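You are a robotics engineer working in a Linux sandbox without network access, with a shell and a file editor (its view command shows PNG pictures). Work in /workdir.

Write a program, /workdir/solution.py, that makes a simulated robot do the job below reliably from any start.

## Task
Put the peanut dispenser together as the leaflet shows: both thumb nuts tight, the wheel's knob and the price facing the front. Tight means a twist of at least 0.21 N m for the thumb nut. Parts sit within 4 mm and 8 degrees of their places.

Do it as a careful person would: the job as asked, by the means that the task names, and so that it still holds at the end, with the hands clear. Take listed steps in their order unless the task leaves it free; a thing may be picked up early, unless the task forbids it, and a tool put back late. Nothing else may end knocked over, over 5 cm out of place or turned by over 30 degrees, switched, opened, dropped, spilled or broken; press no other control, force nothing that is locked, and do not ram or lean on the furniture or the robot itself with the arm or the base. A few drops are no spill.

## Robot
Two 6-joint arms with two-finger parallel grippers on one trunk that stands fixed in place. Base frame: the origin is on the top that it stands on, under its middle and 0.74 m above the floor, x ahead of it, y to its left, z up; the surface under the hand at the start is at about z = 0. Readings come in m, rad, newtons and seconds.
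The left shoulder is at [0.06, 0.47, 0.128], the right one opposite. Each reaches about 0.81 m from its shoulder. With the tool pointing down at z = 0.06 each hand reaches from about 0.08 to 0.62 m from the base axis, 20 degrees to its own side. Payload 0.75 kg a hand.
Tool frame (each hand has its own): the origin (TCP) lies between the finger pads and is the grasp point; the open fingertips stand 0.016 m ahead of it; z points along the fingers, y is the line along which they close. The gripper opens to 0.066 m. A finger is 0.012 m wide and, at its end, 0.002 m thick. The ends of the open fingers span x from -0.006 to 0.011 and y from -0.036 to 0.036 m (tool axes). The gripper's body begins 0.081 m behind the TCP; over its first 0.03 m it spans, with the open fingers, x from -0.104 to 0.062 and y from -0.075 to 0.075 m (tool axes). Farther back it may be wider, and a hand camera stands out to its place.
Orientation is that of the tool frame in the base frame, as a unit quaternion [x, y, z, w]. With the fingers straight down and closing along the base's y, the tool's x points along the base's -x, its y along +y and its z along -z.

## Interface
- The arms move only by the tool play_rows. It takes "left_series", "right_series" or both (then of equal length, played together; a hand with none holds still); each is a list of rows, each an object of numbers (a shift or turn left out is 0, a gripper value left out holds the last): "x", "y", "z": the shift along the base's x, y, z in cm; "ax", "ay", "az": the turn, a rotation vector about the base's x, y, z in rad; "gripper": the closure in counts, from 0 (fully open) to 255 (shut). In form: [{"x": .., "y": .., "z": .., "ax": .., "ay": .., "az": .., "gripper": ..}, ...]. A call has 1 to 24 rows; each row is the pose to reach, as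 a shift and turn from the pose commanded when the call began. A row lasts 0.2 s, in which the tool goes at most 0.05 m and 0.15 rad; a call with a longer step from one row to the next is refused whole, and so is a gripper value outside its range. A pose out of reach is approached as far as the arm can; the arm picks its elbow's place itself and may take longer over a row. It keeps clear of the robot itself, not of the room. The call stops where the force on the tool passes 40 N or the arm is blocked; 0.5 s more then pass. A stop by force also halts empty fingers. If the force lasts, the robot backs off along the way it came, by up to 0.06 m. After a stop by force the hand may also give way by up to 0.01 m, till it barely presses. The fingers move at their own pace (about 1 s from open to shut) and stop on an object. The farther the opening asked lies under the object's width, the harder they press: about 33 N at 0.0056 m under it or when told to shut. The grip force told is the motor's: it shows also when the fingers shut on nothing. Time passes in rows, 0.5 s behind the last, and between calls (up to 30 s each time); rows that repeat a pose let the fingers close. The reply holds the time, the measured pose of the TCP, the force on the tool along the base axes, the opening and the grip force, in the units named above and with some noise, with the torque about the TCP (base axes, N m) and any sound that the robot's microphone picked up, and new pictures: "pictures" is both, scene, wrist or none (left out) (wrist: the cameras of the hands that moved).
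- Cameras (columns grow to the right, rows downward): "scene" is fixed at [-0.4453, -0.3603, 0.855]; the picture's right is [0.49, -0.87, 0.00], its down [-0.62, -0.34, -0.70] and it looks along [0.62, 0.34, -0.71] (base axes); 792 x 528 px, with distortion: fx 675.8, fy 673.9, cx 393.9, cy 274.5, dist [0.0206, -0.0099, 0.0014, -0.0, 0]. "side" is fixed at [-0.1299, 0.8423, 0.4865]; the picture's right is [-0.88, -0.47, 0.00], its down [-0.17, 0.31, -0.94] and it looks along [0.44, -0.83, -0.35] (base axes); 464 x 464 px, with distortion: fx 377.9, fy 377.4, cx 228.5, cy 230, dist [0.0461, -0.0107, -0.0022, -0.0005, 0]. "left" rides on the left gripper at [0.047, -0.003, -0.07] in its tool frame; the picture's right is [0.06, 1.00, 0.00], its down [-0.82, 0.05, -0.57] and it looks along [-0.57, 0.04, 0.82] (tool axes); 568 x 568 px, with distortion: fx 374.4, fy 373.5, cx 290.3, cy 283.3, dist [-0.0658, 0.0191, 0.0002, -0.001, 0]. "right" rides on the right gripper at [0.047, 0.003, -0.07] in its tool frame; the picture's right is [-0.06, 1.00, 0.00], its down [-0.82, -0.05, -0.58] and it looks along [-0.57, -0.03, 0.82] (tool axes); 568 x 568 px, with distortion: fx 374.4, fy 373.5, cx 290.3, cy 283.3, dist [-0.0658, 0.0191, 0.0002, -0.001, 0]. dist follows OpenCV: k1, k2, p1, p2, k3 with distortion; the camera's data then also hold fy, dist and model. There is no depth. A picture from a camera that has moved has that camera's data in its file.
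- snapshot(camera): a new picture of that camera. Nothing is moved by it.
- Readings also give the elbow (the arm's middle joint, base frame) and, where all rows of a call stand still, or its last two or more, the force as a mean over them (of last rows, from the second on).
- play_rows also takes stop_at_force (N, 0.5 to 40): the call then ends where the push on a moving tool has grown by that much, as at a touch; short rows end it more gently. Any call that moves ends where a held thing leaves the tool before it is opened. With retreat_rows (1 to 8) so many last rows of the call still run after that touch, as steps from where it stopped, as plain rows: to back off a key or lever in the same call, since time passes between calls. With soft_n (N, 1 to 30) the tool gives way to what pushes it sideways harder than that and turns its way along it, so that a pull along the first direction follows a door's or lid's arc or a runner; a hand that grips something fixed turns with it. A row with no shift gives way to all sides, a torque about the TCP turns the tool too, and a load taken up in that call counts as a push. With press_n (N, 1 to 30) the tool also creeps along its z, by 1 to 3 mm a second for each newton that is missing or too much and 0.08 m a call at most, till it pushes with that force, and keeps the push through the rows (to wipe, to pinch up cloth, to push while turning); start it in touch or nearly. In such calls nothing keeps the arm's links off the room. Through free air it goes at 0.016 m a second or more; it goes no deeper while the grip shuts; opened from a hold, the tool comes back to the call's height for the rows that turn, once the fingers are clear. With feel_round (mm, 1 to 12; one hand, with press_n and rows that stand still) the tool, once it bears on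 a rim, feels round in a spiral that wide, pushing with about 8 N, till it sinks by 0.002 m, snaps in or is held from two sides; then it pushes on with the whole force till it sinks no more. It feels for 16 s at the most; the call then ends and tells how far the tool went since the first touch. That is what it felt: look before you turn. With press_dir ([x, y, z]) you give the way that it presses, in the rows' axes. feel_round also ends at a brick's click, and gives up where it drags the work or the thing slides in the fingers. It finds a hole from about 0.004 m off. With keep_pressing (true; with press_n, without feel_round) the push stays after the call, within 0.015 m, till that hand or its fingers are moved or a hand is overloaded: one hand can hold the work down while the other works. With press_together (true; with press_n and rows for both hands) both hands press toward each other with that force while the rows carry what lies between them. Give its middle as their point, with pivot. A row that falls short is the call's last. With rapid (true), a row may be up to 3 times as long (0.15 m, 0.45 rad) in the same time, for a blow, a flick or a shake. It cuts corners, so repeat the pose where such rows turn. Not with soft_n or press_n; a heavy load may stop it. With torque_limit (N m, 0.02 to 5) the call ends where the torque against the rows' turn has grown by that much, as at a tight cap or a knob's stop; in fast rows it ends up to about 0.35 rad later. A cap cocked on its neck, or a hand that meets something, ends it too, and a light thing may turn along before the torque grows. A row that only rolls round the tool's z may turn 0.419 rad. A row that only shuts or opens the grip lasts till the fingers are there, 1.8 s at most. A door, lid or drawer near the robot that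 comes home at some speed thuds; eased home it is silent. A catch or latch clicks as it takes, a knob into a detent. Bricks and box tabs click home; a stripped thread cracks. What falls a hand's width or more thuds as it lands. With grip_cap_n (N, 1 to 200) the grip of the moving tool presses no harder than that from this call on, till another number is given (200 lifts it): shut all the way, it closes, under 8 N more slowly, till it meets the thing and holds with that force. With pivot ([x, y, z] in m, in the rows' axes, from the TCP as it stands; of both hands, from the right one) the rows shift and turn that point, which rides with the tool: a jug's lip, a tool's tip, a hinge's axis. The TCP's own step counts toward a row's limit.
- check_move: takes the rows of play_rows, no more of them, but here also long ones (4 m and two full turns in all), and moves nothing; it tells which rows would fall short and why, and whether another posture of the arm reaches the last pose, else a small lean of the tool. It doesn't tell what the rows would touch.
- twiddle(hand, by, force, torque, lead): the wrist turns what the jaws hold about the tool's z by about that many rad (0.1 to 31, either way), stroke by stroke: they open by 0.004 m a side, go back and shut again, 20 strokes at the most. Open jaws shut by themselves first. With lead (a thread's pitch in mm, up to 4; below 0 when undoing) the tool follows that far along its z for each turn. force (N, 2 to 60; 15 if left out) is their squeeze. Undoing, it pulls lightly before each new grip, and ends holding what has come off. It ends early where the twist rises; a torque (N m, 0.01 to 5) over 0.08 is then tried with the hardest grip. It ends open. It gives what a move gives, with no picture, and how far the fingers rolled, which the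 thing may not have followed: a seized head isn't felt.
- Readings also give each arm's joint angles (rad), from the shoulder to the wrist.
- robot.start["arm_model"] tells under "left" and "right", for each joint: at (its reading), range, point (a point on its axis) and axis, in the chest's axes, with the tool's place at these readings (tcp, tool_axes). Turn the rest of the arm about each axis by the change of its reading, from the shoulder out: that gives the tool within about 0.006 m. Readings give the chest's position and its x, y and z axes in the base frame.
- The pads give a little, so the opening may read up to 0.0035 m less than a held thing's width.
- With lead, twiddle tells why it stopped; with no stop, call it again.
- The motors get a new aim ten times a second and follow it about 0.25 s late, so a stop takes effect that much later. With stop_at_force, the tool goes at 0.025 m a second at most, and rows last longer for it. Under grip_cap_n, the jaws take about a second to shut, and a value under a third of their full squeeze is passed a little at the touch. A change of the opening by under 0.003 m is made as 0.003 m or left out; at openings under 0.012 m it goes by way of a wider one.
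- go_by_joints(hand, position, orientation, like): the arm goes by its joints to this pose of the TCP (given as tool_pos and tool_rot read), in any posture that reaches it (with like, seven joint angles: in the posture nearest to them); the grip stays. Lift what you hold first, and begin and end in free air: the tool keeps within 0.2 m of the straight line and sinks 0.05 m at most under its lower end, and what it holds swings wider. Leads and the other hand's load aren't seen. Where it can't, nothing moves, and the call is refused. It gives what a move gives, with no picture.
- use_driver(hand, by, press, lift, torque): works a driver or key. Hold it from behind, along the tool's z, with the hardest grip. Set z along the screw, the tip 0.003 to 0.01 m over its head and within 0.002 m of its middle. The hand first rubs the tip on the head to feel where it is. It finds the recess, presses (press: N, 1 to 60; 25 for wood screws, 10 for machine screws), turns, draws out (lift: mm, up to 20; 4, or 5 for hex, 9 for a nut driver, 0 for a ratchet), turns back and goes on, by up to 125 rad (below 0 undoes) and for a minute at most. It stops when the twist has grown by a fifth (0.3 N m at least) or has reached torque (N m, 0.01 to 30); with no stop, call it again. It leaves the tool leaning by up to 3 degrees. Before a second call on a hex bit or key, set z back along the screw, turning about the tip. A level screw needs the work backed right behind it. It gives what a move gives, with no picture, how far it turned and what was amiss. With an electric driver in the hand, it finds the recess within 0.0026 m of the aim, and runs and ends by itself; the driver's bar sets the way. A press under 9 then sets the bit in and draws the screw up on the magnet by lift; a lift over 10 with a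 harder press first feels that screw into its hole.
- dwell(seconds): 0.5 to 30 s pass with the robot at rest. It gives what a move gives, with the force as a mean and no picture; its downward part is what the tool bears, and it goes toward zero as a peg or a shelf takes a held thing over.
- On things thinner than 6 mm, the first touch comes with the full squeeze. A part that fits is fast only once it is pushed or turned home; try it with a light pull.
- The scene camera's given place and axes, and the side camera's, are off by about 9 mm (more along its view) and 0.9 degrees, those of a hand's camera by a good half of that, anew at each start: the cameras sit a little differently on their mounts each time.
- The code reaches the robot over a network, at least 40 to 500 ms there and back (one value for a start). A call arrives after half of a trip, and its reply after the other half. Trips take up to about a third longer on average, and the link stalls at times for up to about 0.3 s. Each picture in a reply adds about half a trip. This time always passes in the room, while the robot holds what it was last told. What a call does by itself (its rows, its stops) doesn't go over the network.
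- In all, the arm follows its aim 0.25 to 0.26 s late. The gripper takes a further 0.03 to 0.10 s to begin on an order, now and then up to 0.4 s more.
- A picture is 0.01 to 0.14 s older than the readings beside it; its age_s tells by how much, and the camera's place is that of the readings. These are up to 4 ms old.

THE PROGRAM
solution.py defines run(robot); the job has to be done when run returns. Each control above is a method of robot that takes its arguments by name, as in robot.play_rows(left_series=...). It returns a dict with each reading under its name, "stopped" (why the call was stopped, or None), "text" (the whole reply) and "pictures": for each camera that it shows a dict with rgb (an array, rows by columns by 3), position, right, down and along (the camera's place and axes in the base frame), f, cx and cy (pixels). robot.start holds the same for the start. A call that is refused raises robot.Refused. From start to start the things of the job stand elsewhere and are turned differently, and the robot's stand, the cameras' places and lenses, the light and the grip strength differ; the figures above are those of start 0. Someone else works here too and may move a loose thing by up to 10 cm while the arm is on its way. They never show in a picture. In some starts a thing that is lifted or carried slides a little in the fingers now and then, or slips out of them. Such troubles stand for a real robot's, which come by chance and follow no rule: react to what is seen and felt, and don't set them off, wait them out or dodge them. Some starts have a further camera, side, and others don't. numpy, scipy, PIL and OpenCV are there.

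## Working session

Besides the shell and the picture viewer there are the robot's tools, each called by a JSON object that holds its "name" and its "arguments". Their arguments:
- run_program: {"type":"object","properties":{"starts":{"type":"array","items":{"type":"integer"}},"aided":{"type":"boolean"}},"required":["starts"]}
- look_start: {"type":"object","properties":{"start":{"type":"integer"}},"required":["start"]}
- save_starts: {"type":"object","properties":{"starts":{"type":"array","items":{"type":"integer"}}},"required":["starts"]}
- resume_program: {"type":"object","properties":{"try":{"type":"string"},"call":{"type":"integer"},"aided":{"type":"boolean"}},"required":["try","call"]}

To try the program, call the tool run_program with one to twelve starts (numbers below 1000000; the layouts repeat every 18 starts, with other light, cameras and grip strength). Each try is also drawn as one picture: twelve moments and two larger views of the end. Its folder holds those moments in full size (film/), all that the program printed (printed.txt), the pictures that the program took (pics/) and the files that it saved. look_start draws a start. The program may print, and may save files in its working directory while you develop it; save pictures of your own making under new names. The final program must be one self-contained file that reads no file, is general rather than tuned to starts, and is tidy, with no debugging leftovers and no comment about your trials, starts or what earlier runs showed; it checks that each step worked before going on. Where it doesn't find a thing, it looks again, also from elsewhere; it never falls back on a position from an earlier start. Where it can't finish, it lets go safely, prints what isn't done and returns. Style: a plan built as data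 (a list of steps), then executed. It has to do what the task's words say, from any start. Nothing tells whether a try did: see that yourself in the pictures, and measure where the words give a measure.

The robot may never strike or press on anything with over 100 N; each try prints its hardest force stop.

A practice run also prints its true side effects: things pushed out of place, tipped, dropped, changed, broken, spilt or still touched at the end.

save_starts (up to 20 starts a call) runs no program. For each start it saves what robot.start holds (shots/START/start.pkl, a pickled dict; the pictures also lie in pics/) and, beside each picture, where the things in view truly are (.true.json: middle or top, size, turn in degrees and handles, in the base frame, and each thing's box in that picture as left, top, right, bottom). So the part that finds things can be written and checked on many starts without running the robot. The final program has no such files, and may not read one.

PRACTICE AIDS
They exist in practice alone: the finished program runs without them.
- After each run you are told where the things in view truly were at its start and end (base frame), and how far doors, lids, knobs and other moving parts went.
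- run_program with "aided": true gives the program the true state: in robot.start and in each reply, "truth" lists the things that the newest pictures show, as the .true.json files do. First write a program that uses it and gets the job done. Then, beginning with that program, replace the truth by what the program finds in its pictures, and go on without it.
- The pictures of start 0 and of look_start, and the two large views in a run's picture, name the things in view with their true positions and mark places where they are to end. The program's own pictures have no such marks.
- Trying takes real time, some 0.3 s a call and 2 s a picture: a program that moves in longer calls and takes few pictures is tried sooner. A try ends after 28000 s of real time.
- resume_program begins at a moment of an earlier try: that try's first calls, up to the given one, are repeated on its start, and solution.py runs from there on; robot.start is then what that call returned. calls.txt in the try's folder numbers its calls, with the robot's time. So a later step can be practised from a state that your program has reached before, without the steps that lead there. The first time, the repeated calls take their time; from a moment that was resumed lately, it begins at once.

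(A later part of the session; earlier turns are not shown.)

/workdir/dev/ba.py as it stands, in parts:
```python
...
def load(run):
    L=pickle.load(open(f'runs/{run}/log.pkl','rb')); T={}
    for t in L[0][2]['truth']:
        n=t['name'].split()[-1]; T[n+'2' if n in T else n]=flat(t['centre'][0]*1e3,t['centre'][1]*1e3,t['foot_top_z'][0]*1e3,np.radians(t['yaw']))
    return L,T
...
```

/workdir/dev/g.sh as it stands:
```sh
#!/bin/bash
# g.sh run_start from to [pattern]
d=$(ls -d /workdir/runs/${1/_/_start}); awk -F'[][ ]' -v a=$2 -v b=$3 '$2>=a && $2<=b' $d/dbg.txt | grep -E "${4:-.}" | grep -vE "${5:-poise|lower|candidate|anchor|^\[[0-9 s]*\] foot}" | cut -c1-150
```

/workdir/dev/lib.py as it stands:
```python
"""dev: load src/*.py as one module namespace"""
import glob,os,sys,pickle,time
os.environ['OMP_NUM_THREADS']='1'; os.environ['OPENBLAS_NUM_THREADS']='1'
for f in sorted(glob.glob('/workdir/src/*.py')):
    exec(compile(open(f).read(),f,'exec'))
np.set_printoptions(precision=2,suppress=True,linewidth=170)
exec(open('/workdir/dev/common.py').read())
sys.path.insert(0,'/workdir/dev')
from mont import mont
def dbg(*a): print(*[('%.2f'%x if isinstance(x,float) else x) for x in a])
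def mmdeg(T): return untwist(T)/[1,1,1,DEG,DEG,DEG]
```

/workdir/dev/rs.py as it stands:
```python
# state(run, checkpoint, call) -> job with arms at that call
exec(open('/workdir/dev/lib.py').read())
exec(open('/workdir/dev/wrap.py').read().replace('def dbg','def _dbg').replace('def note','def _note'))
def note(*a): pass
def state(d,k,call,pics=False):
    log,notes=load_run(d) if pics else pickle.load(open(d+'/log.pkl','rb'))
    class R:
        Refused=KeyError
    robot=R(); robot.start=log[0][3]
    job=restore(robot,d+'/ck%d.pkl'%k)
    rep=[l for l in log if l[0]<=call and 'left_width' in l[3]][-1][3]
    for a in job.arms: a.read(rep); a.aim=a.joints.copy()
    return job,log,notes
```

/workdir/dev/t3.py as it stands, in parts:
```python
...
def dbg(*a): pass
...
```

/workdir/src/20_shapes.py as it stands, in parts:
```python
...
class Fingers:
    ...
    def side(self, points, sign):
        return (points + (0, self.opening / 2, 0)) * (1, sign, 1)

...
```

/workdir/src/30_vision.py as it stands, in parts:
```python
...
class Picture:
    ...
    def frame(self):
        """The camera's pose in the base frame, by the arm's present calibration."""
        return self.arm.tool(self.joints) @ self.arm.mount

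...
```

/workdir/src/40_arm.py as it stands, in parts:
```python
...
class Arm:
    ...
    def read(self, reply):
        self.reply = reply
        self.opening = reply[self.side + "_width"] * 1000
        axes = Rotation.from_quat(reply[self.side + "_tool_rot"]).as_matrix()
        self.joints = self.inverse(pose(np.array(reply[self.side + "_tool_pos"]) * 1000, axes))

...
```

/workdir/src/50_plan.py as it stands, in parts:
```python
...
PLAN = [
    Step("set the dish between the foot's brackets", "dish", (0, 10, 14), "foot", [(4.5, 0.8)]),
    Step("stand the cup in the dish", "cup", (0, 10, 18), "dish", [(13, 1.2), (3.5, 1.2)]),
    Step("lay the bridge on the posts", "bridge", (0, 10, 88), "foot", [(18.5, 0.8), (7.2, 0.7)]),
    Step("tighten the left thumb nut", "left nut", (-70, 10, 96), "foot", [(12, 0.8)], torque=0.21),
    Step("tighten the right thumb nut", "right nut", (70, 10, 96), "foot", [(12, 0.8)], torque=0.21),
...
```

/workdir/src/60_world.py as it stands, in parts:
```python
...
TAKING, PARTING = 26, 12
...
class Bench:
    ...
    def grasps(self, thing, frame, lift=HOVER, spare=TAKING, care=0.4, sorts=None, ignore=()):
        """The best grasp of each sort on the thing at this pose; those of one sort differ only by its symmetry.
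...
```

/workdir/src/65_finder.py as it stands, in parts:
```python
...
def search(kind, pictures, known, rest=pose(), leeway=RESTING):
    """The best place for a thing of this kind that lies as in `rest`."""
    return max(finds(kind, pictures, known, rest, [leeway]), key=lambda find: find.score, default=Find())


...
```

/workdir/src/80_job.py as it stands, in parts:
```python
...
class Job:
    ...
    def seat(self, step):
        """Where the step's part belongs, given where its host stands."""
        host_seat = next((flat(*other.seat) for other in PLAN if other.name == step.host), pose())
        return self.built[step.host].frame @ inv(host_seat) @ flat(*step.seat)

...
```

```bash
cd /workdir && for d in runs/02[1346]_start*; do n=$(grep -c "ATTEMPT plate" $d/dbg.txt); if [ $n -ge 4 ]; then echo "== $d $n"; sed -n '/FETCH plate/,$p' $d/dbg.txt | grep -E "in hand|ATTEMPT|TROUBLE|FETCH|gripped" | cut -c1-100 | grep -vE "in hand [0-9.]+ [0-9]+ \[ ?-?0\.[0-3][0-9]? +-?0\.[0-9]* +-?0\.[0-3]?[0-9]? " | head -32; fi; done
```

```text
== runs/021_start38 4
[813 1409s] FETCH plate plate left tilt 30 [1.62, 3.13] None
[835 1446s] gripped 4.70 33.20 [-0.74  0.   -0.97  0.   -0.    0.  ]
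[863 1481s] ATTEMPT plate [0. 0.] [0.59 0.51 7.58] 3.08 q2 1.74
[864 1481s]    in hand 0.88 107 [ 0.    0.01 -0.01 -0.14 -0.01 -0.04]
[869 1487s] ATTEMPT plate [-0.25 -0.25] [0.94 0.99 9.61] 5.11 q2 1.74
[870 1487s]    in hand 0.88 106 [-0.   -0.    0.01  0.07 -0.   -0.01]
[882 1502s] ATTEMPT plate [-0.25 -0.25] [0.44 0.36 7.6 ] 3.10 q2 1.74
[883 1502s]    in hand 0.87 107 [-0.    0.   -0.01 -0.04 -0.01  0.01]
[891 1511s] ATTEMPT plate [-0.5  -0.25] [-0.24 -0.08  3.5 ] -1.00 q2 1.74
[897 1517s]    in hand 0.88 104 [ 0.   -0.02 -0.02 -0.06 -0.02  0.24]
== runs/021_start41 17
[886 1528s] FETCH plate plate left tilt -40 [1.42, 2.94] None
[902 1558s] gripped 4.80 33.20 [-1.5   0.   -0.89 -0.   -0.    0.  ]
[907 1567s]    in hand 0.76 88 [-0.57 -0.09  0.2  -0.2   0.02 -0.11]
[917 1581s] ATTEMPT plate [0. 0.] [0.97 0.07 9.2 ] 4.70 q2 1.97
[925 1590s] ATTEMPT plate [-0.25  0.  ] [ 1.41 -0.71  9.29] 4.79 q2 1.97
[930 1598s] ATTEMPT plate [-0.25  0.  ] [0.32 0.34 9.42] 4.92 q2 1.97
[931 1598s]    in hand 0.75 88 [-0.86  0.03  0.62  0.18  0.22 -0.05]
[939 1607s] ATTEMPT plate [-0.5  -0.25] [1.63 0.49 9.22] 4.72 q2 1.97
[940 1607s]    in hand 0.75 88 [ 0.55  0.01 -0.47 -0.1  -0.2  -0.1 ]
[948 1617s] ATTEMPT plate [-0.5  -0.25] [ 0.55 -0.76  9.26] 4.76 q2 1.97
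[949 1617s]    in hand 0.87 83 [-1.72  0.09  0.75 -0.05  1.49  0.12]
[961 1632s] ATTEMPT plate [-0.5  0. ] [0.24 0.46 8.89] 4.39 q2 1.99
[962 1632s]    in hand 0.78 84 [ 1.01 -0.05 -1.19  0.03  0.07 -0.2 ]
[969 1640s] ATTEMPT plate [-0.75 -0.25] [0.84 0.23 8.85] 4.35 q2 1.99
[970 1640s]    in hand 0.79 82 [-1.01 -0.02  0.68  0.18  0.17 -0.05]
[982 1655s] ATTEMPT plate [-0.75 -0.25] [1.44 0.08 9.32] 4.82 q2 1.99
[993 1667s] ATTEMPT plate [-0.75 -0.25] [-1.19 -0.29  8.78] 4.28 q2 2.00
[994 1667s]    in hand 0.85 82 [ 0.55  0.03 -0.74 -0.05 -0.14  0.07]
[996 1670s] ATTEMPT plate [-0.75  0.25] [ 1.7  -0.01  9.27] 4.77 q2 1.99
[997 1670s]    in hand 0.82 82 [-0.55 -0.01  0.53  0.17  0.18 -0.12]
[1001 1675s] ATTEMPT plate [-0.75  0.25] [0.9  0.22 8.99] 4.49 q2 2.00
[1016 1692s] ATTEMPT plate [-0.75  0.25] [ 0.6   1.43 12.44] 7.94 q2 2.00
[1024 1700s] ATTEMPT plate [-0.5 -0.5] [1.28 0.06 9.43] 4.93 q2 1.99
[1039 1717s] ATTEMPT plate [-0.75  0.  ] [ 1.39 -0.22  9.35] 4.85 q2 2.00
[1040 1717s]    in hand 0.82 82 [ 0.   -0.   -0.09 -0.08 -0.02  0.16]
[1055 1735s] ATTEMPT plate [-0.75  0.  ] [-2.32  5.68 12.25] 7.75 q2 2.00
[1071 1753s] ATTEMPT plate [-0.75  0.  ] [-2.03 -1.82 12.16] 7.66 q2 2.01
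[1072 1753s]    in hand 0.84 82 [ 0.05 -0.04  0.41  0.13  0.15  0.21]
[1087 1771s] ATTEMPT plate [-0.75  0.  ] [-3.67 -0.56  4.35] -0.15 q2 2.02
[1094 1778s]    in hand 0.52 88 [ 2.57 -0.03 -0.45  0.17 -0.46 -0.52]
== runs/026_start65 6
[849 1584s] FETCH plate plate left tilt 30 [1.55, 3.06] None
[865 1616s] gripped 4.90 31.60 [ 2.08 -0.   -1.05  0.    0.    0.  ]
[870 1624s]    in hand 0.83 92 [-0.62  0.42  0.08 -1.72  0.08 -0.72]
[878 1635s] ATTEMPT plate [0. 0.] [2.16 0.38 9.01] 4.51 q2 1.69
[887 1645s] ATTEMPT plate [0. 0.] [1.65 1.54 8.76] 4.26 q2 1.69
[897 1657s] ATTEMPT plate [0. 0.] [1.46 1.22 8.84] 4.34 q2 1.69
[903 1664s] ATTEMPT plate [0. 0.] [1.72 0.78 8.8 ] 4.30 q2 1.70
[904 1664s]    in hand 0.74 94 [ 0.   -0.02 -0.    0.15  0.    0.07]
[910 1673s] ATTEMPT plate [0. 0.] [ 1.44 -0.32  8.17] 3.67 q2 1.69
[911 1673s]    in hand 0.81 92 [ 0.   -0.12 -0.02  0.29 -0.    0.37]
[916 1680s] ATTEMPT plate [0. 0.] [ 0.05 -1.41  3.41] -1.09 q2 1.70
== runs/026_start70 16
[703 1266s] FETCH plate plate left tilt 30 [1.59, 3.09] None
[721 1300s] gripped 4.90 32.80 [ 1.09  0.   -0.05 -0.   -0.    0.  ]
[726 1308s]    in hand 0.61 81 [-0.48 -0.    1.09 -0.05  0.35  0.08]
[741 1330s] ATTEMPT plate [0. 0.] [ 2.08  0.09 11.24] 6.74 q2 1.73
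[742 1330s]    in hand 0.58 81 [ 0.   -0.01 -0.01  0.   -0.   -0.  ]
[754 1345s] ATTEMPT plate [0. 0.] [-0.04 -0.25  4.83] 0.33 q2 1.74
[760 1351s]    in hand 0.67 81 [ 1.33 -0.21 -4.92 -0.28 -0.32  0.38]
[779 1375s] ATTEMPT plate [0.   0.25] [0.05 0.89 5.88] 1.38 q2 1.74
[783 1378s]    in hand 0.67 80 [-0.25 -0.03  0.62 -0.22  0.    0.37]
[788 1385s] ATTEMPT plate [ 0.   -0.25] [0.09 0.33 4.96] 0.46 q2 1.75
[798 1396s] ATTEMPT plate [-0.5 -0.5] [-0.12  0.05  4.95] 0.45 q2 1.75
[809 1408s] ATTEMPT plate [ 0.25 -1.  ] [-0.37  0.13  4.98] 0.48 q2 1.75
[829 1431s] ATTEMPT plate [ 0.5 -1. ] [ 3.48 -2.51 13.27] 8.77 q2 1.75
[830 1431s]    in hand 0.66 82 [ 0.12 -0.03 -0.64  0.08 -0.01 -0.14]
[845 1450s] ATTEMPT plate [ 0.5 -1. ] [ 2.67 -1.66 13.5 ] 9.00 q2 1.76
[864 1473s] ATTEMPT plate [ 0.5 -1. ] [0.66 0.43 5.97] 1.47 q2 1.74
[868 1477s]    in hand 0.65 83 [-0.27  0.06  0.63 -0.15  0.02  0.28]
[884 1497s] ATTEMPT plate [ 0.   -1.25] [-0.65 -0.08  4.  ] -0.50 q2 1.76
[888 1501s]    in hand 0.67 82 [ 0.18 -0.03 -0.66 -0.13  0.01  0.23]
[907 1524s] ATTEMPT plate [ 0.25 -1.25] [0.39 0.19 5.54] 1.04 q2 1.74
[912 1528s]    in hand 0.66 82 [ 0.   -0.    0.02 -0.   -0.    0.  ]
[929 1550s] ATTEMPT plate [ 0.25 -1.25] [0.58 0.23 5.46] 0.96 q2 1.74
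[945 1569s] ATTEMPT plate [ 0.25 -1.25] [ 0.25 -0.01  5.11] 0.61 q2 1.74
[962 1588s] ATTEMPT plate [ 0.   -1.25] [-0.11 -0.19  4.9 ] 0.40 q2 1.75
[972 1599s] ATTEMPT plate [ 0.  -1.5] [ 0.33 -0.67  5.21] 0.71 q2 1.75
[977 1603s]    in hand 0.69 80 [ 0.22 -0.05 -0.54 -0.02  0.01  0.01]
[992 1624s] ATTEMPT plate [-0.75 -1.25] [  2.96 -14.73  10.03] 5.53 q2 1.70
[993 1624s]    in hand 0.62 85 [ 2.83 -0.01 -5.3   0.56  0.11 -1.08]
[993 1624s] TROUBLE the plate has shifted too far in the fingers
[997 1634s] TROUBLE the left arm has no clear way
[1001 1638s] TROUBLE the left arm has no clear way
[1005 1643s] TROUBLE the left arm has no clear way
== runs/026_start72 18
[757 1497s] FETCH plate plate left tilt 30 [1.53, 3.04] None
[775 1534s] gripped 5.10 27.60 [ 0.53  0.    0.5  -0.   -0.    0.  ]
[780 1542s]    in hand 0.69 86 [-0.69 -0.03  4.18 -0.01  0.05  0.04]
[792 1560s] ATTEMPT plate [0. 0.] [ 0.87 -0.16  4.87] 0.37 q2 1.77
[805 1577s] ATTEMPT plate [-0.25  0.  ] [-0.05 -0.37  5.96] 1.46 q2 1.77
[818 1594s] ATTEMPT plate [-0.25  0.5 ] [ 0.32 -0.05  5.56] 1.06 q2 1.77
[833 1614s] ATTEMPT plate [-0.5  0.5] [0.04 0.55 5.55] 1.05 q2 1.77
[850 1638s] ATTEMPT plate [-1.  0.] [ 0.23 -0.11  5.41] 0.91 q2 1.78
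[862 1654s] ATTEMPT plate [-1.  0.] [-0.45 -0.36  5.74] 1.24 q2 1.78
[868 1661s]    in hand 0.70 86 [-0.   -0.02 -0.03 -0.12  0.    0.21]
[879 1677s] ATTEMPT plate [-1.    0.75] [-0.17  0.85  6.18] 1.68 q2 1.77
[880 1677s]    in hand 0.69 87 [ 0.59 -0.01  0.02 -0.    0.05 -0.01]
[888 1689s] ATTEMPT plate [-1.25  0.  ] [-0.87 -0.38  6.37] 1.87 q2 1.78
[907 1715s] ATTEMPT plate [ 0.25 -1.5 ] [ 1.51 -0.49  5.89] 1.39 q2 1.77
[911 1719s]    in hand 0.71 85 [-0.57 -0.01 -0.14  0.05 -0.07 -0.08]
[921 1734s] ATTEMPT plate [ 0.  -1.5] [ 0.37 -1.33  5.64] 1.14 q2 1.78
[941 1761s] ATTEMPT plate [-1.25  0.75] [-0.41  0.54  6.25] 1.75 q2 1.78
[942 1761s]    in hand 0.69 87 [ 0.43 -0.    0.13 -0.02  0.06  0.02]
[952 1776s] ATTEMPT plate [1.   1.25] [ 1.81  2.17 11.29] 6.79 q2 1.76
[953 1776s]    in hand 0.58 86 [ 0.96 -0.01 -1.16 -0.18  0.06  0.31]
[962 1790s] ATTEMPT plate [-1.5   0.75] [-1.18  1.72 10.33] 5.83 q2 1.78
[963 1790s]    in hand 0.67 87 [ 0.35 -0.06  0.63  0.02  0.08 -0.05]
[974 1806s] ATTEMPT plate [1.   1.25] [1.38 0.9  6.65] 2.15 q2 1.78
[975 1806s]    in hand 0.67 85 [-1.    0.   -0.35  0.02 -0.04 -0.03]
[980 1814s] ATTEMPT plate [-1.75  0.  ] [-0.93  0.34  7.7 ] 3.20 q2 1.79
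[981 1814s]    in hand 0.68 86 [ 0.41  0.03  0.08  0.09  0.01 -0.16]
[992 1831s] ATTEMPT plate [-1.  -1.5] [ 0.59 -1.09  7.2 ] 2.70 q2 1.78
[1001 1844s] ATTEMPT plate [-1.25 -1.25] [-0.4  -1.34  6.97] 2.47 q2 1.79
[1002 1844s]    in hand 0.68 84 [-3.81  0.09  3.74 -0.36  0.09  0.7 ]
[1019 1872s] ATTEMPT plate [-1.75 -0.5 ] [-1.47 -1.86  4.65] 0.15 q2 1.77
[1026 1881s]    in hand 0.65 83 [-0.42 -0.13 -0.34  0.12  0.17 -0.28]
```

```bash
cd /workdir && cat dev/t3.py; cat > dev/t31.py <<'EOF'
exec(open('/workdir/dev/rs.py').read())
import re
for d in sorted(glob.glob('/workdir/runs/02[16]_start*'))[::2]:
    m=re.search(r'CHECKPOINT (\d+) plate call (\d+)',open(d+'/dbg.txt').read())
    if not m: continue
    job,log,notes=state(d,int(m.group(1)),int(m.group(2)))
    step=PLAN[-1]; thing=[t for t in job.loose if t.kind=='plate'][0]; b=job.bench; seat=job.seat(step)
    picks=b.grasps(thing,thing.frame); places=b.grasps(thing,seat,step.depth+25,PARTING,care=2)
    out=sorted((round(picks[s].cost+places[s].cost-2*s[1].cost,2),s[0].side[0],s[1].width,s[2],s[3]) for s in picks if s in places)
    print(d[-7:],thing.frame[:2,3],[o for o in out if o[2]==6][:2],'|',[o for o in out if o[2]==60][:6])
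EOF
python dev/t31.py | sed 's/np.float64//g'
```

```text
exec(open('/workdir/dev/lib.py').read())
log,notes=load_run('runs/012_start2')
class R: Refused=KeyError
robot=R(); robot.start=log[0][3]
def dbg(*a): pass
for n in (map(int,sys.argv[1:]) if len(sys.argv)>1 else range(18)):
    t0=time.time(); job=Job(robot); L=layout(n); L.setdefault('foot',flat(280,-80,0,-np.pi/2))
    for k,f in L.items():
        t=Thing(k.split()[0],f); job.bench.things.append(t)
        if t.kind in HOLDS: job.loose.append(t)
        if k=='foot': job.foot=job.built['foot']=t
    out=[]
    for step in PLAN:
        def take(thing,g,w): job.lose(thing); g.arm.load=Thing(thing.kind,inv(w.grip)); out.append('%s:%s%d'%(step.name[:2] if step.kind=='nut' else thing.kind[:3],g.arm.side[0],g.tilt))
        def set_down(arm,f): t=Thing(arm.load.kind,f); arm.load=None; job.bench.things.append(t); job.loose.append(t); out[-1]+='>'
        job.take=take; job.rehearse=lambda *a:None; job.set_down=set_down; job.seek=lambda k:(_ for _ in ()).throw(Trouble('unseen'))
        try:
            arm=job.fetch(step)[0]; out[-1]+='/%.2f'%arm.joints_for(raised(job.seat(step)@inv(arm.load.frame),step.gates[-1][0]))[2]; arm.load=None
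        except Trouble as e: out.append('!!'+step.name+str(e)[:6])
        t=Thing(step.kind,job.seat(step)); job.bench.things.append(t); job.built[step.name]=t
    print(n,'%.0fs'%(time.time()-t0),' '.join(out),flush=True)
start37 [446.36 197.41] [((1.53), 'l', 6, 40, 180), ((1.58), 'l', 6, 30, 180)] | [((0.86), 'l', 60, 30, 270), ((2.02), 'l', 60, 20, 270)]
start39 [336.12 183.42] [((1.58), 'l', 6, 30, 180), ((1.91), 'l', 6, 40, 180)] | [((0.95), 'l', 60, 30, 270), ((1.08), 'l', 60, -40, 90), ((1.27), 'l', 60, -50, 90), ((1.92), 'l', 60, 20, 270), ((2.21), 'l', 60, 40, 270), ((2.29), 'l', 60, -30, 90)]
start41 [457.64 209.  ] [((1.42), 'l', 6, -40, 0), ((1.42), 'l', 6, 40, 180)] | [((0.77), 'l', 60, 30, 270), ((1.0), 'l', 60, -40, 90), ((1.0), 'l', 60, 40, 270), ((1.25), 'l', 60, -50, 90), ((1.25), 'l', 60, 50, 270), ((1.43), 'l', 60, 20, 270)]
start43 [405.51 188.23] [((1.53), 'l', 6, 30, 180), ((1.59), 'l', 6, -40, 0)] | [((0.8), 'l', 60, 30, 270), ((1.0), 'l', 60, -40, 90), ((1.0), 'l', 60, 40, 270), ((1.74), 'l', 60, 20, 270), ((2.28), 'l', 60, -30, 90)]
start45 [482.22 255.29] [((1.58), 'l', 6, -40, 0), ((1.58), 'l', 6, 40, 180)] | [((0.83), 'l', 60, 30, 270), ((1.0), 'l', 60, -40, 90), ((1.0), 'l', 60, 40, 270)]
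start47 [393.39 175.21] [((1.53), 'l', 6, 30, 180), ((1.7), 'l', 6, 40, 180)] | [((1.0), 'l', 60, 30, 270), ((1.09), 'l', 60, 40, 270), ((1.14), 'l', 60, -40, 90), ((1.25), 'l', 60, 50, 270), ((1.29), 'l', 60, -50, 90), ((2.24), 'l', 60, 20, 270)]
start61 [404.31 189.45] [((1.53), 'l', 6, 30, 180), ((1.57), 'l', 6, -40, 0)] | [((0.78), 'l', 60, 30, 270), ((1.0), 'l', 60, -40, 90), ((1.0), 'l', 60, 40, 270), ((1.59), 'l', 60, 20, 270), ((2.22), 'l', 60, -30, 90)]
start63 [481.45 256.58] [((1.5), 'l', 6, 40, 180), ((1.53), 'l', 6, 30, 180)] | [((0.79), 'l', 60, 30, 270), ((1.0), 'l', 60, -40, 90), ((1.0), 'l', 60, 40, 270), ((1.79), 'l', 60, 20, 270), ((2.19), 'l', 60, -30, 90)]
start65 [393.01 175.94] [((1.55), 'l', 6, 30, 180), ((1.64), 'l', 6, 40, 180)] | [((1.05), 'l', 60, 30, 270), ((1.09), 'l', 60, 40, 270), ((1.13), 'l', 60, -40, 90), ((1.25), 'l', 60, 50, 270), ((1.28), 'l', 60, -50, 90), ((2.17), 'l', 60, 20, 270)]
start67 [487.59 336.75] [((1.44), 'l', 6, -40, 0), ((1.44), 'l', 6, 40, 180)] | [((1.09), 'l', 60, 30, 270), ((1.71), 'l', 60, 20, 270)]
start69 [379.43 210.14] [((1.51), 'l', 6, 40, 180), ((1.62), 'l', 6, 30, 180)] | [((0.84), 'l', 60, 30, 270), ((1.0), 'l', 60, -40, 90), ((1.0), 'l', 60, 40, 270), ((1.25), 'l', 60, -50, 90), ((1.25), 'l', 60, 50, 270), ((1.76), 'l', 60, 20, 270)]
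start71 [316.19 176.76] [((1.52), 'l', 6, 30, 180), ((1.82), 'l', 6, -40, 0)] | [((0.99), 'l', 60, 30, 270), ((1.09), 'l', 60, -40, 90), ((1.77), 'l', 60, 20, 270), ((1.81), 'l', 60, 40, 270), ((1.88), 'l', 60, -50, 90), ((2.29), 'l', 60, -30, 90)]
```

```bash
cd /workdir && dev/g.sh 026_67 470 700 "STROKE|stroke|twists|TROUBLE|track|placed|FETCH|CHECK|ATTEMPT" | cut -c1-150 | head -70; grep -n "" runs/026_start67/calls.txt | sed -n '620,626p' | cut -c1-250
```

```text
[470 911s] ATTEMPT right nut [0. 0.] [-0.33 -0.28  8.39] -0.11 q2 1.30
[474 915s]    track 0.77 578 [-0.11 -0.06 -0.11  0.04  0.03  0.01]
[481 925s]    track 0.85 740 [ 0.02 -0.04 -0.11  0.04  0.01 -0.06]
[481 925s] placed nut 0.89 76 0.30 8.79 [-0.25 -0.13  8.75  0.07 -0.14  0.05]
[484 930s]    track 0.82 776 [ 0.72 -0.54 -0.48  0.2   0.13 -0.02]
[484 930s] stroke nut 0.79 [-0.33  0.06  8.38]
[490 938s]    track 0.84 703 [-0.35  0.05  0.2   0.1   0.03 -0.05]
[490 938s] stroke nut 0.75 [-0.37  0.24  8.04]
[495 953s] STROKE 8.04 0.00 28.90 2.47 [1.33 0.01 9.7 ] q2 0.79
[501 967s]    track 0.81 785 [ 0.34  0.11 -0.2  -0.01  0.02 -0.  ]
[501 967s] stroke nut 0.76 [-0.4   0.17  7.22]
[513 993s] STROKE 7.22 0.00 27.00 2.47 [ 2.62 -0.27  0.86] q2 0.78
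[519 1007s]    track 0.85 760 [-0.37  0.4  -1.21  0.    0.02 -0.14]
[519 1007s] stroke nut 0.75 [-0.42  0.18  5.81]
[531 1032s] STROKE 5.81 0.00 27.00 2.47 [-0.01  0.04  6.17] q2 0.81
[537 1046s]    track 0.80 676 [ 0.24 -0.22  1.03  0.08 -0.06  0.17]
[537 1046s] stroke nut 0.72 [-0.31 -0.08  5.6 ]
[549 1073s] STROKE 5.60 0.00 27.00 2.47 [ 2.91 -0.7   9.77] q2 0.79
[555 1087s]    track 0.82 772 [-0.08 -0.05  0.1  -0.04 -0.04 -0.01]
[555 1087s] stroke nut 0.76 [-0.42  0.12  4.08]
[567 1112s] STROKE 4.08 0.00 27.00 2.47 [ 1.08 -0.24 10.76] q2 0.80
[573 1126s]    track 0.83 744 [ 0.12 -0.18 -0.04 -0.03 -0.02 -0.08]
[573 1126s] stroke nut 0.72 [-0.18  0.11  3.04]
[579 1142s] STROKE 3.04 0.00 27.00 2.47 [ 1.95 -0.31  7.36] q2 0.80
[585 1157s]    track 0.83 748 [-0.09  0.03  0.01 -0.01  0.02 -0.04]
[585 1157s] stroke nut 0.75 [-0.24  0.16  1.84]
[608 1195s]    twists [0.   0.11 0.06 0.09 0.08 0.11 0.11 0.04 0.09 0.07 0.05]
[608 1195s] STROKE 1.84 0.11 27.00 2.08 [0.81 0.26 4.77] q2 0.82
[614 1209s]    track 0.81 699 [ 0.01 -0.29  0.12  0.04  0.01  0.04]
[614 1209s] stroke nut 0.79 [-0.27  0.24  0.79]
[623 1223s] TROUBLE the fingers missed the nut
[624 1224s] TROUBLE the left arm stopped: stopped in row 2 (left hand): the held thing left the tool; the commanded pose is now the measured one
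[631 1238s]    track 0.81 684 [-2.93  1.98  0.36  0.2  -0.12 -1.57]
[631 1238s] placed nut 0.91 107 0.19 0.10 [-0.03 -0.18  0.08  0.06 -0.04 -0.03]
[631 1238s] CHECKPOINT 6 right nut call 631 real 1912s cpu 94s
[635 1248s]    track 0.81 743 [-0.39 -0.65 -0.53  0.31  0.12 -0.13]
[635 1248s] stroke nut 0.82 [-0.15  0.11  1.04]
[644 1260s]    track 0.77 654 [-0.48  0.19  0.08  0.05  0.   -0.04]
[644 1260s] stroke nut 0.71 [-0.13  0.09  0.91]
[658 1280s]    twists [0.   0.18 0.2  0.21 0.27 0.28 0.34 0.42]
[658 1280s] STROKE 0.91 0.38 27.00 -2.33 [-0.63 -2.55 11.89] q2 0.84
[663 1287s] CHECKPOINT 7 spout call 663 real 1982s cpu 95s
[663 1287s] FETCH spout spout right tilt 0 [1.34, 1.02] [140.   0.]
[699 1347s] FETCH spout spout left tilt 10 [0.58] None
620:620 1218.2 s play_rows
621:621 1219.5 s play_rows
622:622 1220.8 s play_rows
623:623 1222.8 s play_rows
624:624 1224.4 s play_rows
625:625 1225.6 s play_rows
626:626 1227.9 s play_rows
```

```bash
cd /workdir && dev/g.sh 026_67 608 626 "." "xxx" | cut -c1-160; python - <<'EOF'
import pickle
log,notes=pickle.load(open('/workdir/runs/026_start67/log.pkl','rb'))
for l in log:
    if 600<=l[0]<=627 and 'left_width' in l[3]: print(l[0],l[3]['left_tool_pos'],l[3]['left_width'],l[3]['left_grip_force'],l[3]['left_contact_force'],l[3]['left_joint angles'][-1],len(l[2].get('left_series',[])))
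EOF
grep -h STROKE runs/02[16]_start*/dbg.txt | awk '{print $NF}' | sort | uniq -c | awk '{printf "%s:%s ",$2,$1}'
```

```text
[608 1195s]    twists [0.   0.11 0.06 0.09 0.08 0.11 0.11 0.04 0.09 0.07 0.05]
[608 1195s] STROKE 1.84 0.11 27.00 2.08 [0.81 0.26 4.77] q2 0.82
[614 1209s]    track 0.81 699 [ 0.01 -0.29  0.12  0.04  0.01  0.04]
[614 1209s] stroke nut 0.79 [-0.27  0.24  0.79]
[614 1209s]       poise [-6.07 -0.   14.64  0.05] 18.11 [-11.14  -8.65  75.86  31.8  -56.02   0.  ] [-0. -3. 11. -1. -5. -6.]
[615 1211s]       poise [-5.78 -0.   12.75  0.07] 16.05 [-10.6   -6.98  66.07  26.   -54.77   0.  ] [-0. -3. 15.  3. -3. -6.]
[616 1212s]       poise [-3.68 -0.   12.45  0.06] 15.79 [ -6.75  -6.56  64.5   18.98 -47.96   0.  ] [-0. -3. 15.  6.  4. -6.]
[617 1214s]       poise [ 0.12 -0.    9.55  0.08] 10.20 [  0.    -8.51  49.47   0.   -34.24   0.  ] [-0. -3. 15.  8. 12. -6.]
[618 1215s]       poise [0.39 0.   6.53 0.08] 16.09 [  0.    10.82  33.85   0.   -25.39   0.  ] [-0. -3. 15.  8.  8. -6.]
[619 1217s]       poise [ 0.66 -0.    6.92  0.09] 6.15 [  1.21  -8.43  35.86   0.   -28.68   0.  ] [-0. -7. 15.  8.  8. -6.]
[620 1218s]       poise [-3.42 -0.   10.43  0.08] 12.26 [ -6.28  -7.23  54.03   0.   -37.26   0.  ] [-3. -7. 15.  8. 11. -6.]
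[621 1220s]       poise [0.5  0.   8.43 0.08] 13.33 [  0.     0.4   43.66   0.   -30.91   0.  ] [-3. -7. 15.  7. 11. -6.]
[623 1223s] TROUBLE the fingers missed the nut
[624 1224s] TROUBLE the left arm stopped: stopped in row 2 (left hand): the held thing left the tool; the commanded pose is now the measured one
[626 1228s]    route 1078.68 6.00 40.00 6.00
600 [0.3365, -0.0092, 0.1126] 0.027 33.0 [0.1, -1.2, -8.8] -1.744 3
601 [0.3366, -0.0092, 0.1126] 0.027 33.8 [1.8, -6.0, -7.1] -1.789 3
602 [0.3366, -0.0092, 0.1126] 0.027 33.1 [-2.8, 4.4, -14.0] -1.826 3
603 [0.3366, -0.0092, 0.1126] 0.027 32.0 [-3.7, 4.5, -12.6] -1.871 3
604 [0.3366, -0.0092, 0.1126] 0.027 32.7 [0.4, 0.5, -8.8] -1.904 3
605 [0.3366, -0.0092, 0.1126] 0.027 32.7 [-0.8, 1.3, -10.4] -1.948 3
606 [0.3366, -0.0092, 0.1127] 0.027 33.2 [-2.8, 6.0, -14.8] -1.991 3
607 [0.3366, -0.0092, 0.1127] 0.027 33.5 [-3.4, 5.3, -12.8] -2.03 3
608 [0.3367, -0.0092, 0.1127] 0.027 33.1 [-0.3, 0.3, -9.7] -2.079 3
609 [0.3368, -0.0092, 0.1127] 0.027 32.7 [8.6, -16.3, -3.4] -2.065 2
610 [0.3366, -0.0094, 0.1159] 0.0418 0.1 [5.9, -9.4, -1.2] -2.059 4
611 [0.3372, -0.0106, 0.1324] 0.0418 0.1 [5.1, -9.7, -0.5] -2.059 3
612 [0.3373, -0.0119, 0.1481] 0.0418 0.0 [-8.2, 13.8, -4.3] 1.023 24
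613 [0.3382, -0.0124, 0.1352] 0.0418 0.0 [10.0, -18.1, 2.8] 2.939 16
615 [0.3382, -0.0107, 0.1331] 0.0418 0.0 [4.9, -8.9, 3.2] 2.943 4
616 [0.3381, -0.012, 0.1329] 0.0418 0.1 [6.3, -11.4, 3.3] 2.941 3
617 [0.3382, -0.012, 0.1273] 0.0418 0.1 [10.0, -17.5, 1.7] 2.941 4
618 [0.3374, -0.0112, 0.1333] 0.0418 0.1 [7.9, -13.5, 0.5] 2.943 3
619 [0.337, -0.0111, 0.1232] 0.0418 0.1 [-4.2, 6.5, -0.1] 2.943 3
620 [0.3414, -0.0104, 0.1294] 0.0418 0.0 [9.1, -18.4, 2.8] 2.943 4
621 [0.3376, -0.0119, 0.1305] 0.0418 0.0 [10.1, -18.6, 2.4] 2.944 3
622 [0.338, -0.0126, 0.1253] 0.0418 0.0 [-1.8, 2.8, 2.1] 2.944 3
623 [0.3389, -0.0164, 0.1227] 0.0243 33.3 [1.5, -3.0, -0.2] 2.946 4
624 [0.3375, -0.0179, 0.1345] 0.0 18.4 [6.2, -10.1, 3.2] 2.964 2
625 [0.3383, -0.0185, 0.1422] 0.0 17.7 [0.1, 0.4, -4.3] 2.964 2
626 [0.3387, -0.0189, 0.1417] 0.0661 0.0 [10.4, -18.0, 3.4] 2.964 4
627 [0.3354, -0.014, 0.2242] 0.0661 0.0 [0.5, -1.6, -4.2] 2.964 6
0.78:1 0.79:2 0.80:2 0.81:3 0.82:5 0.83:4 0.84:3 0.85:2 1.01:4 1.02:8 1.03:10 1.04:9 1.05:14 1.06:20 1.07:21 1.08:9 1.09:9 1.10:16 1.11:11 1.12:5 1.22:5 1.23:5 1.24:2 1.25:2 1.34:3 1.35:1 1.36:11 1.37:16 1.38:11 1.39:14 1.40:7 1.41:1 1.49:4 1.50:5 1.51:5 1.54:1 1.55:10 1.56:9 1.57:1 1.63:1 1.66:2 1.67:4 1.68:1 1.69:26 1.70:31 1.71:26 1.72:29 1.73:8 1.74:8 1.75:2 
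```

```bash
cd /workdir && ls && wc -l src/* && ls backup dev runs | head -120
```

```text
backup
dev
falls
pics
runs
shots
solution.py
src
start0
v
  112 src/10_geometry.py
  226 src/20_shapes.py
  177 src/30_vision.py
  283 src/40_arm.py
   92 src/50_plan.py
  325 src/60_world.py
  167 src/65_finder.py
   52 src/70_calibration.py
  605 src/80_job.py
 2039 total
backup:
src_017
src_018
src_019
src_021
src_023
src_024

dev:
ba.py
ba2.py
base0.py
base1.py
build.py
common.py
e1.py
e2.py
e3.py
ed.py
falls.py
fing0.py
fing1.py
g.sh
kin0.py
kin1.py
kin2.py
lib.py
mkfalls.py
models0.py
mont.py
mroom.py
mv.py
opt.py
ov.py
pic.py
rs.py
show.py
sumry.py
t1.py
t10.py
t11.py
t12.py
t13.py
t2.py
t20.py
t21.py
t22.py
t23.py
t24.py
t25.py
t26.py
t27.py
t28.py
t3.py
t30.py
t31.py
t4.py
t5.py
t6.py
t7.py
t8.py
t9.py
vis0.py
w_drop.py
w_exp.py
w_fall.py
w_feel.py
w_main.py
w_survey.py
wrap.py

runs:
002_start2
003_start2
004_start2
005_start2
005_start20
006_start0
006_start1
006_start3
006_start5
006_start7
006_start9
007_start2
007_start3
008_start2
008_start3
008_start8
009_start3
010_start3
011_start3
012_start2
012_start3
012_start8
013_start8
014_start8
015_start8
016_start3
016_start8
017_start1
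017_start2
017_start3
017_start8
018_start22
018_start23
018_start24
018_start25
018_start27
018_start28
018_start29
018_start31
018_start32
018_start33
018_start34
018_start36
020_start31
021_start37
021_start38
021_start39
021_start40
```

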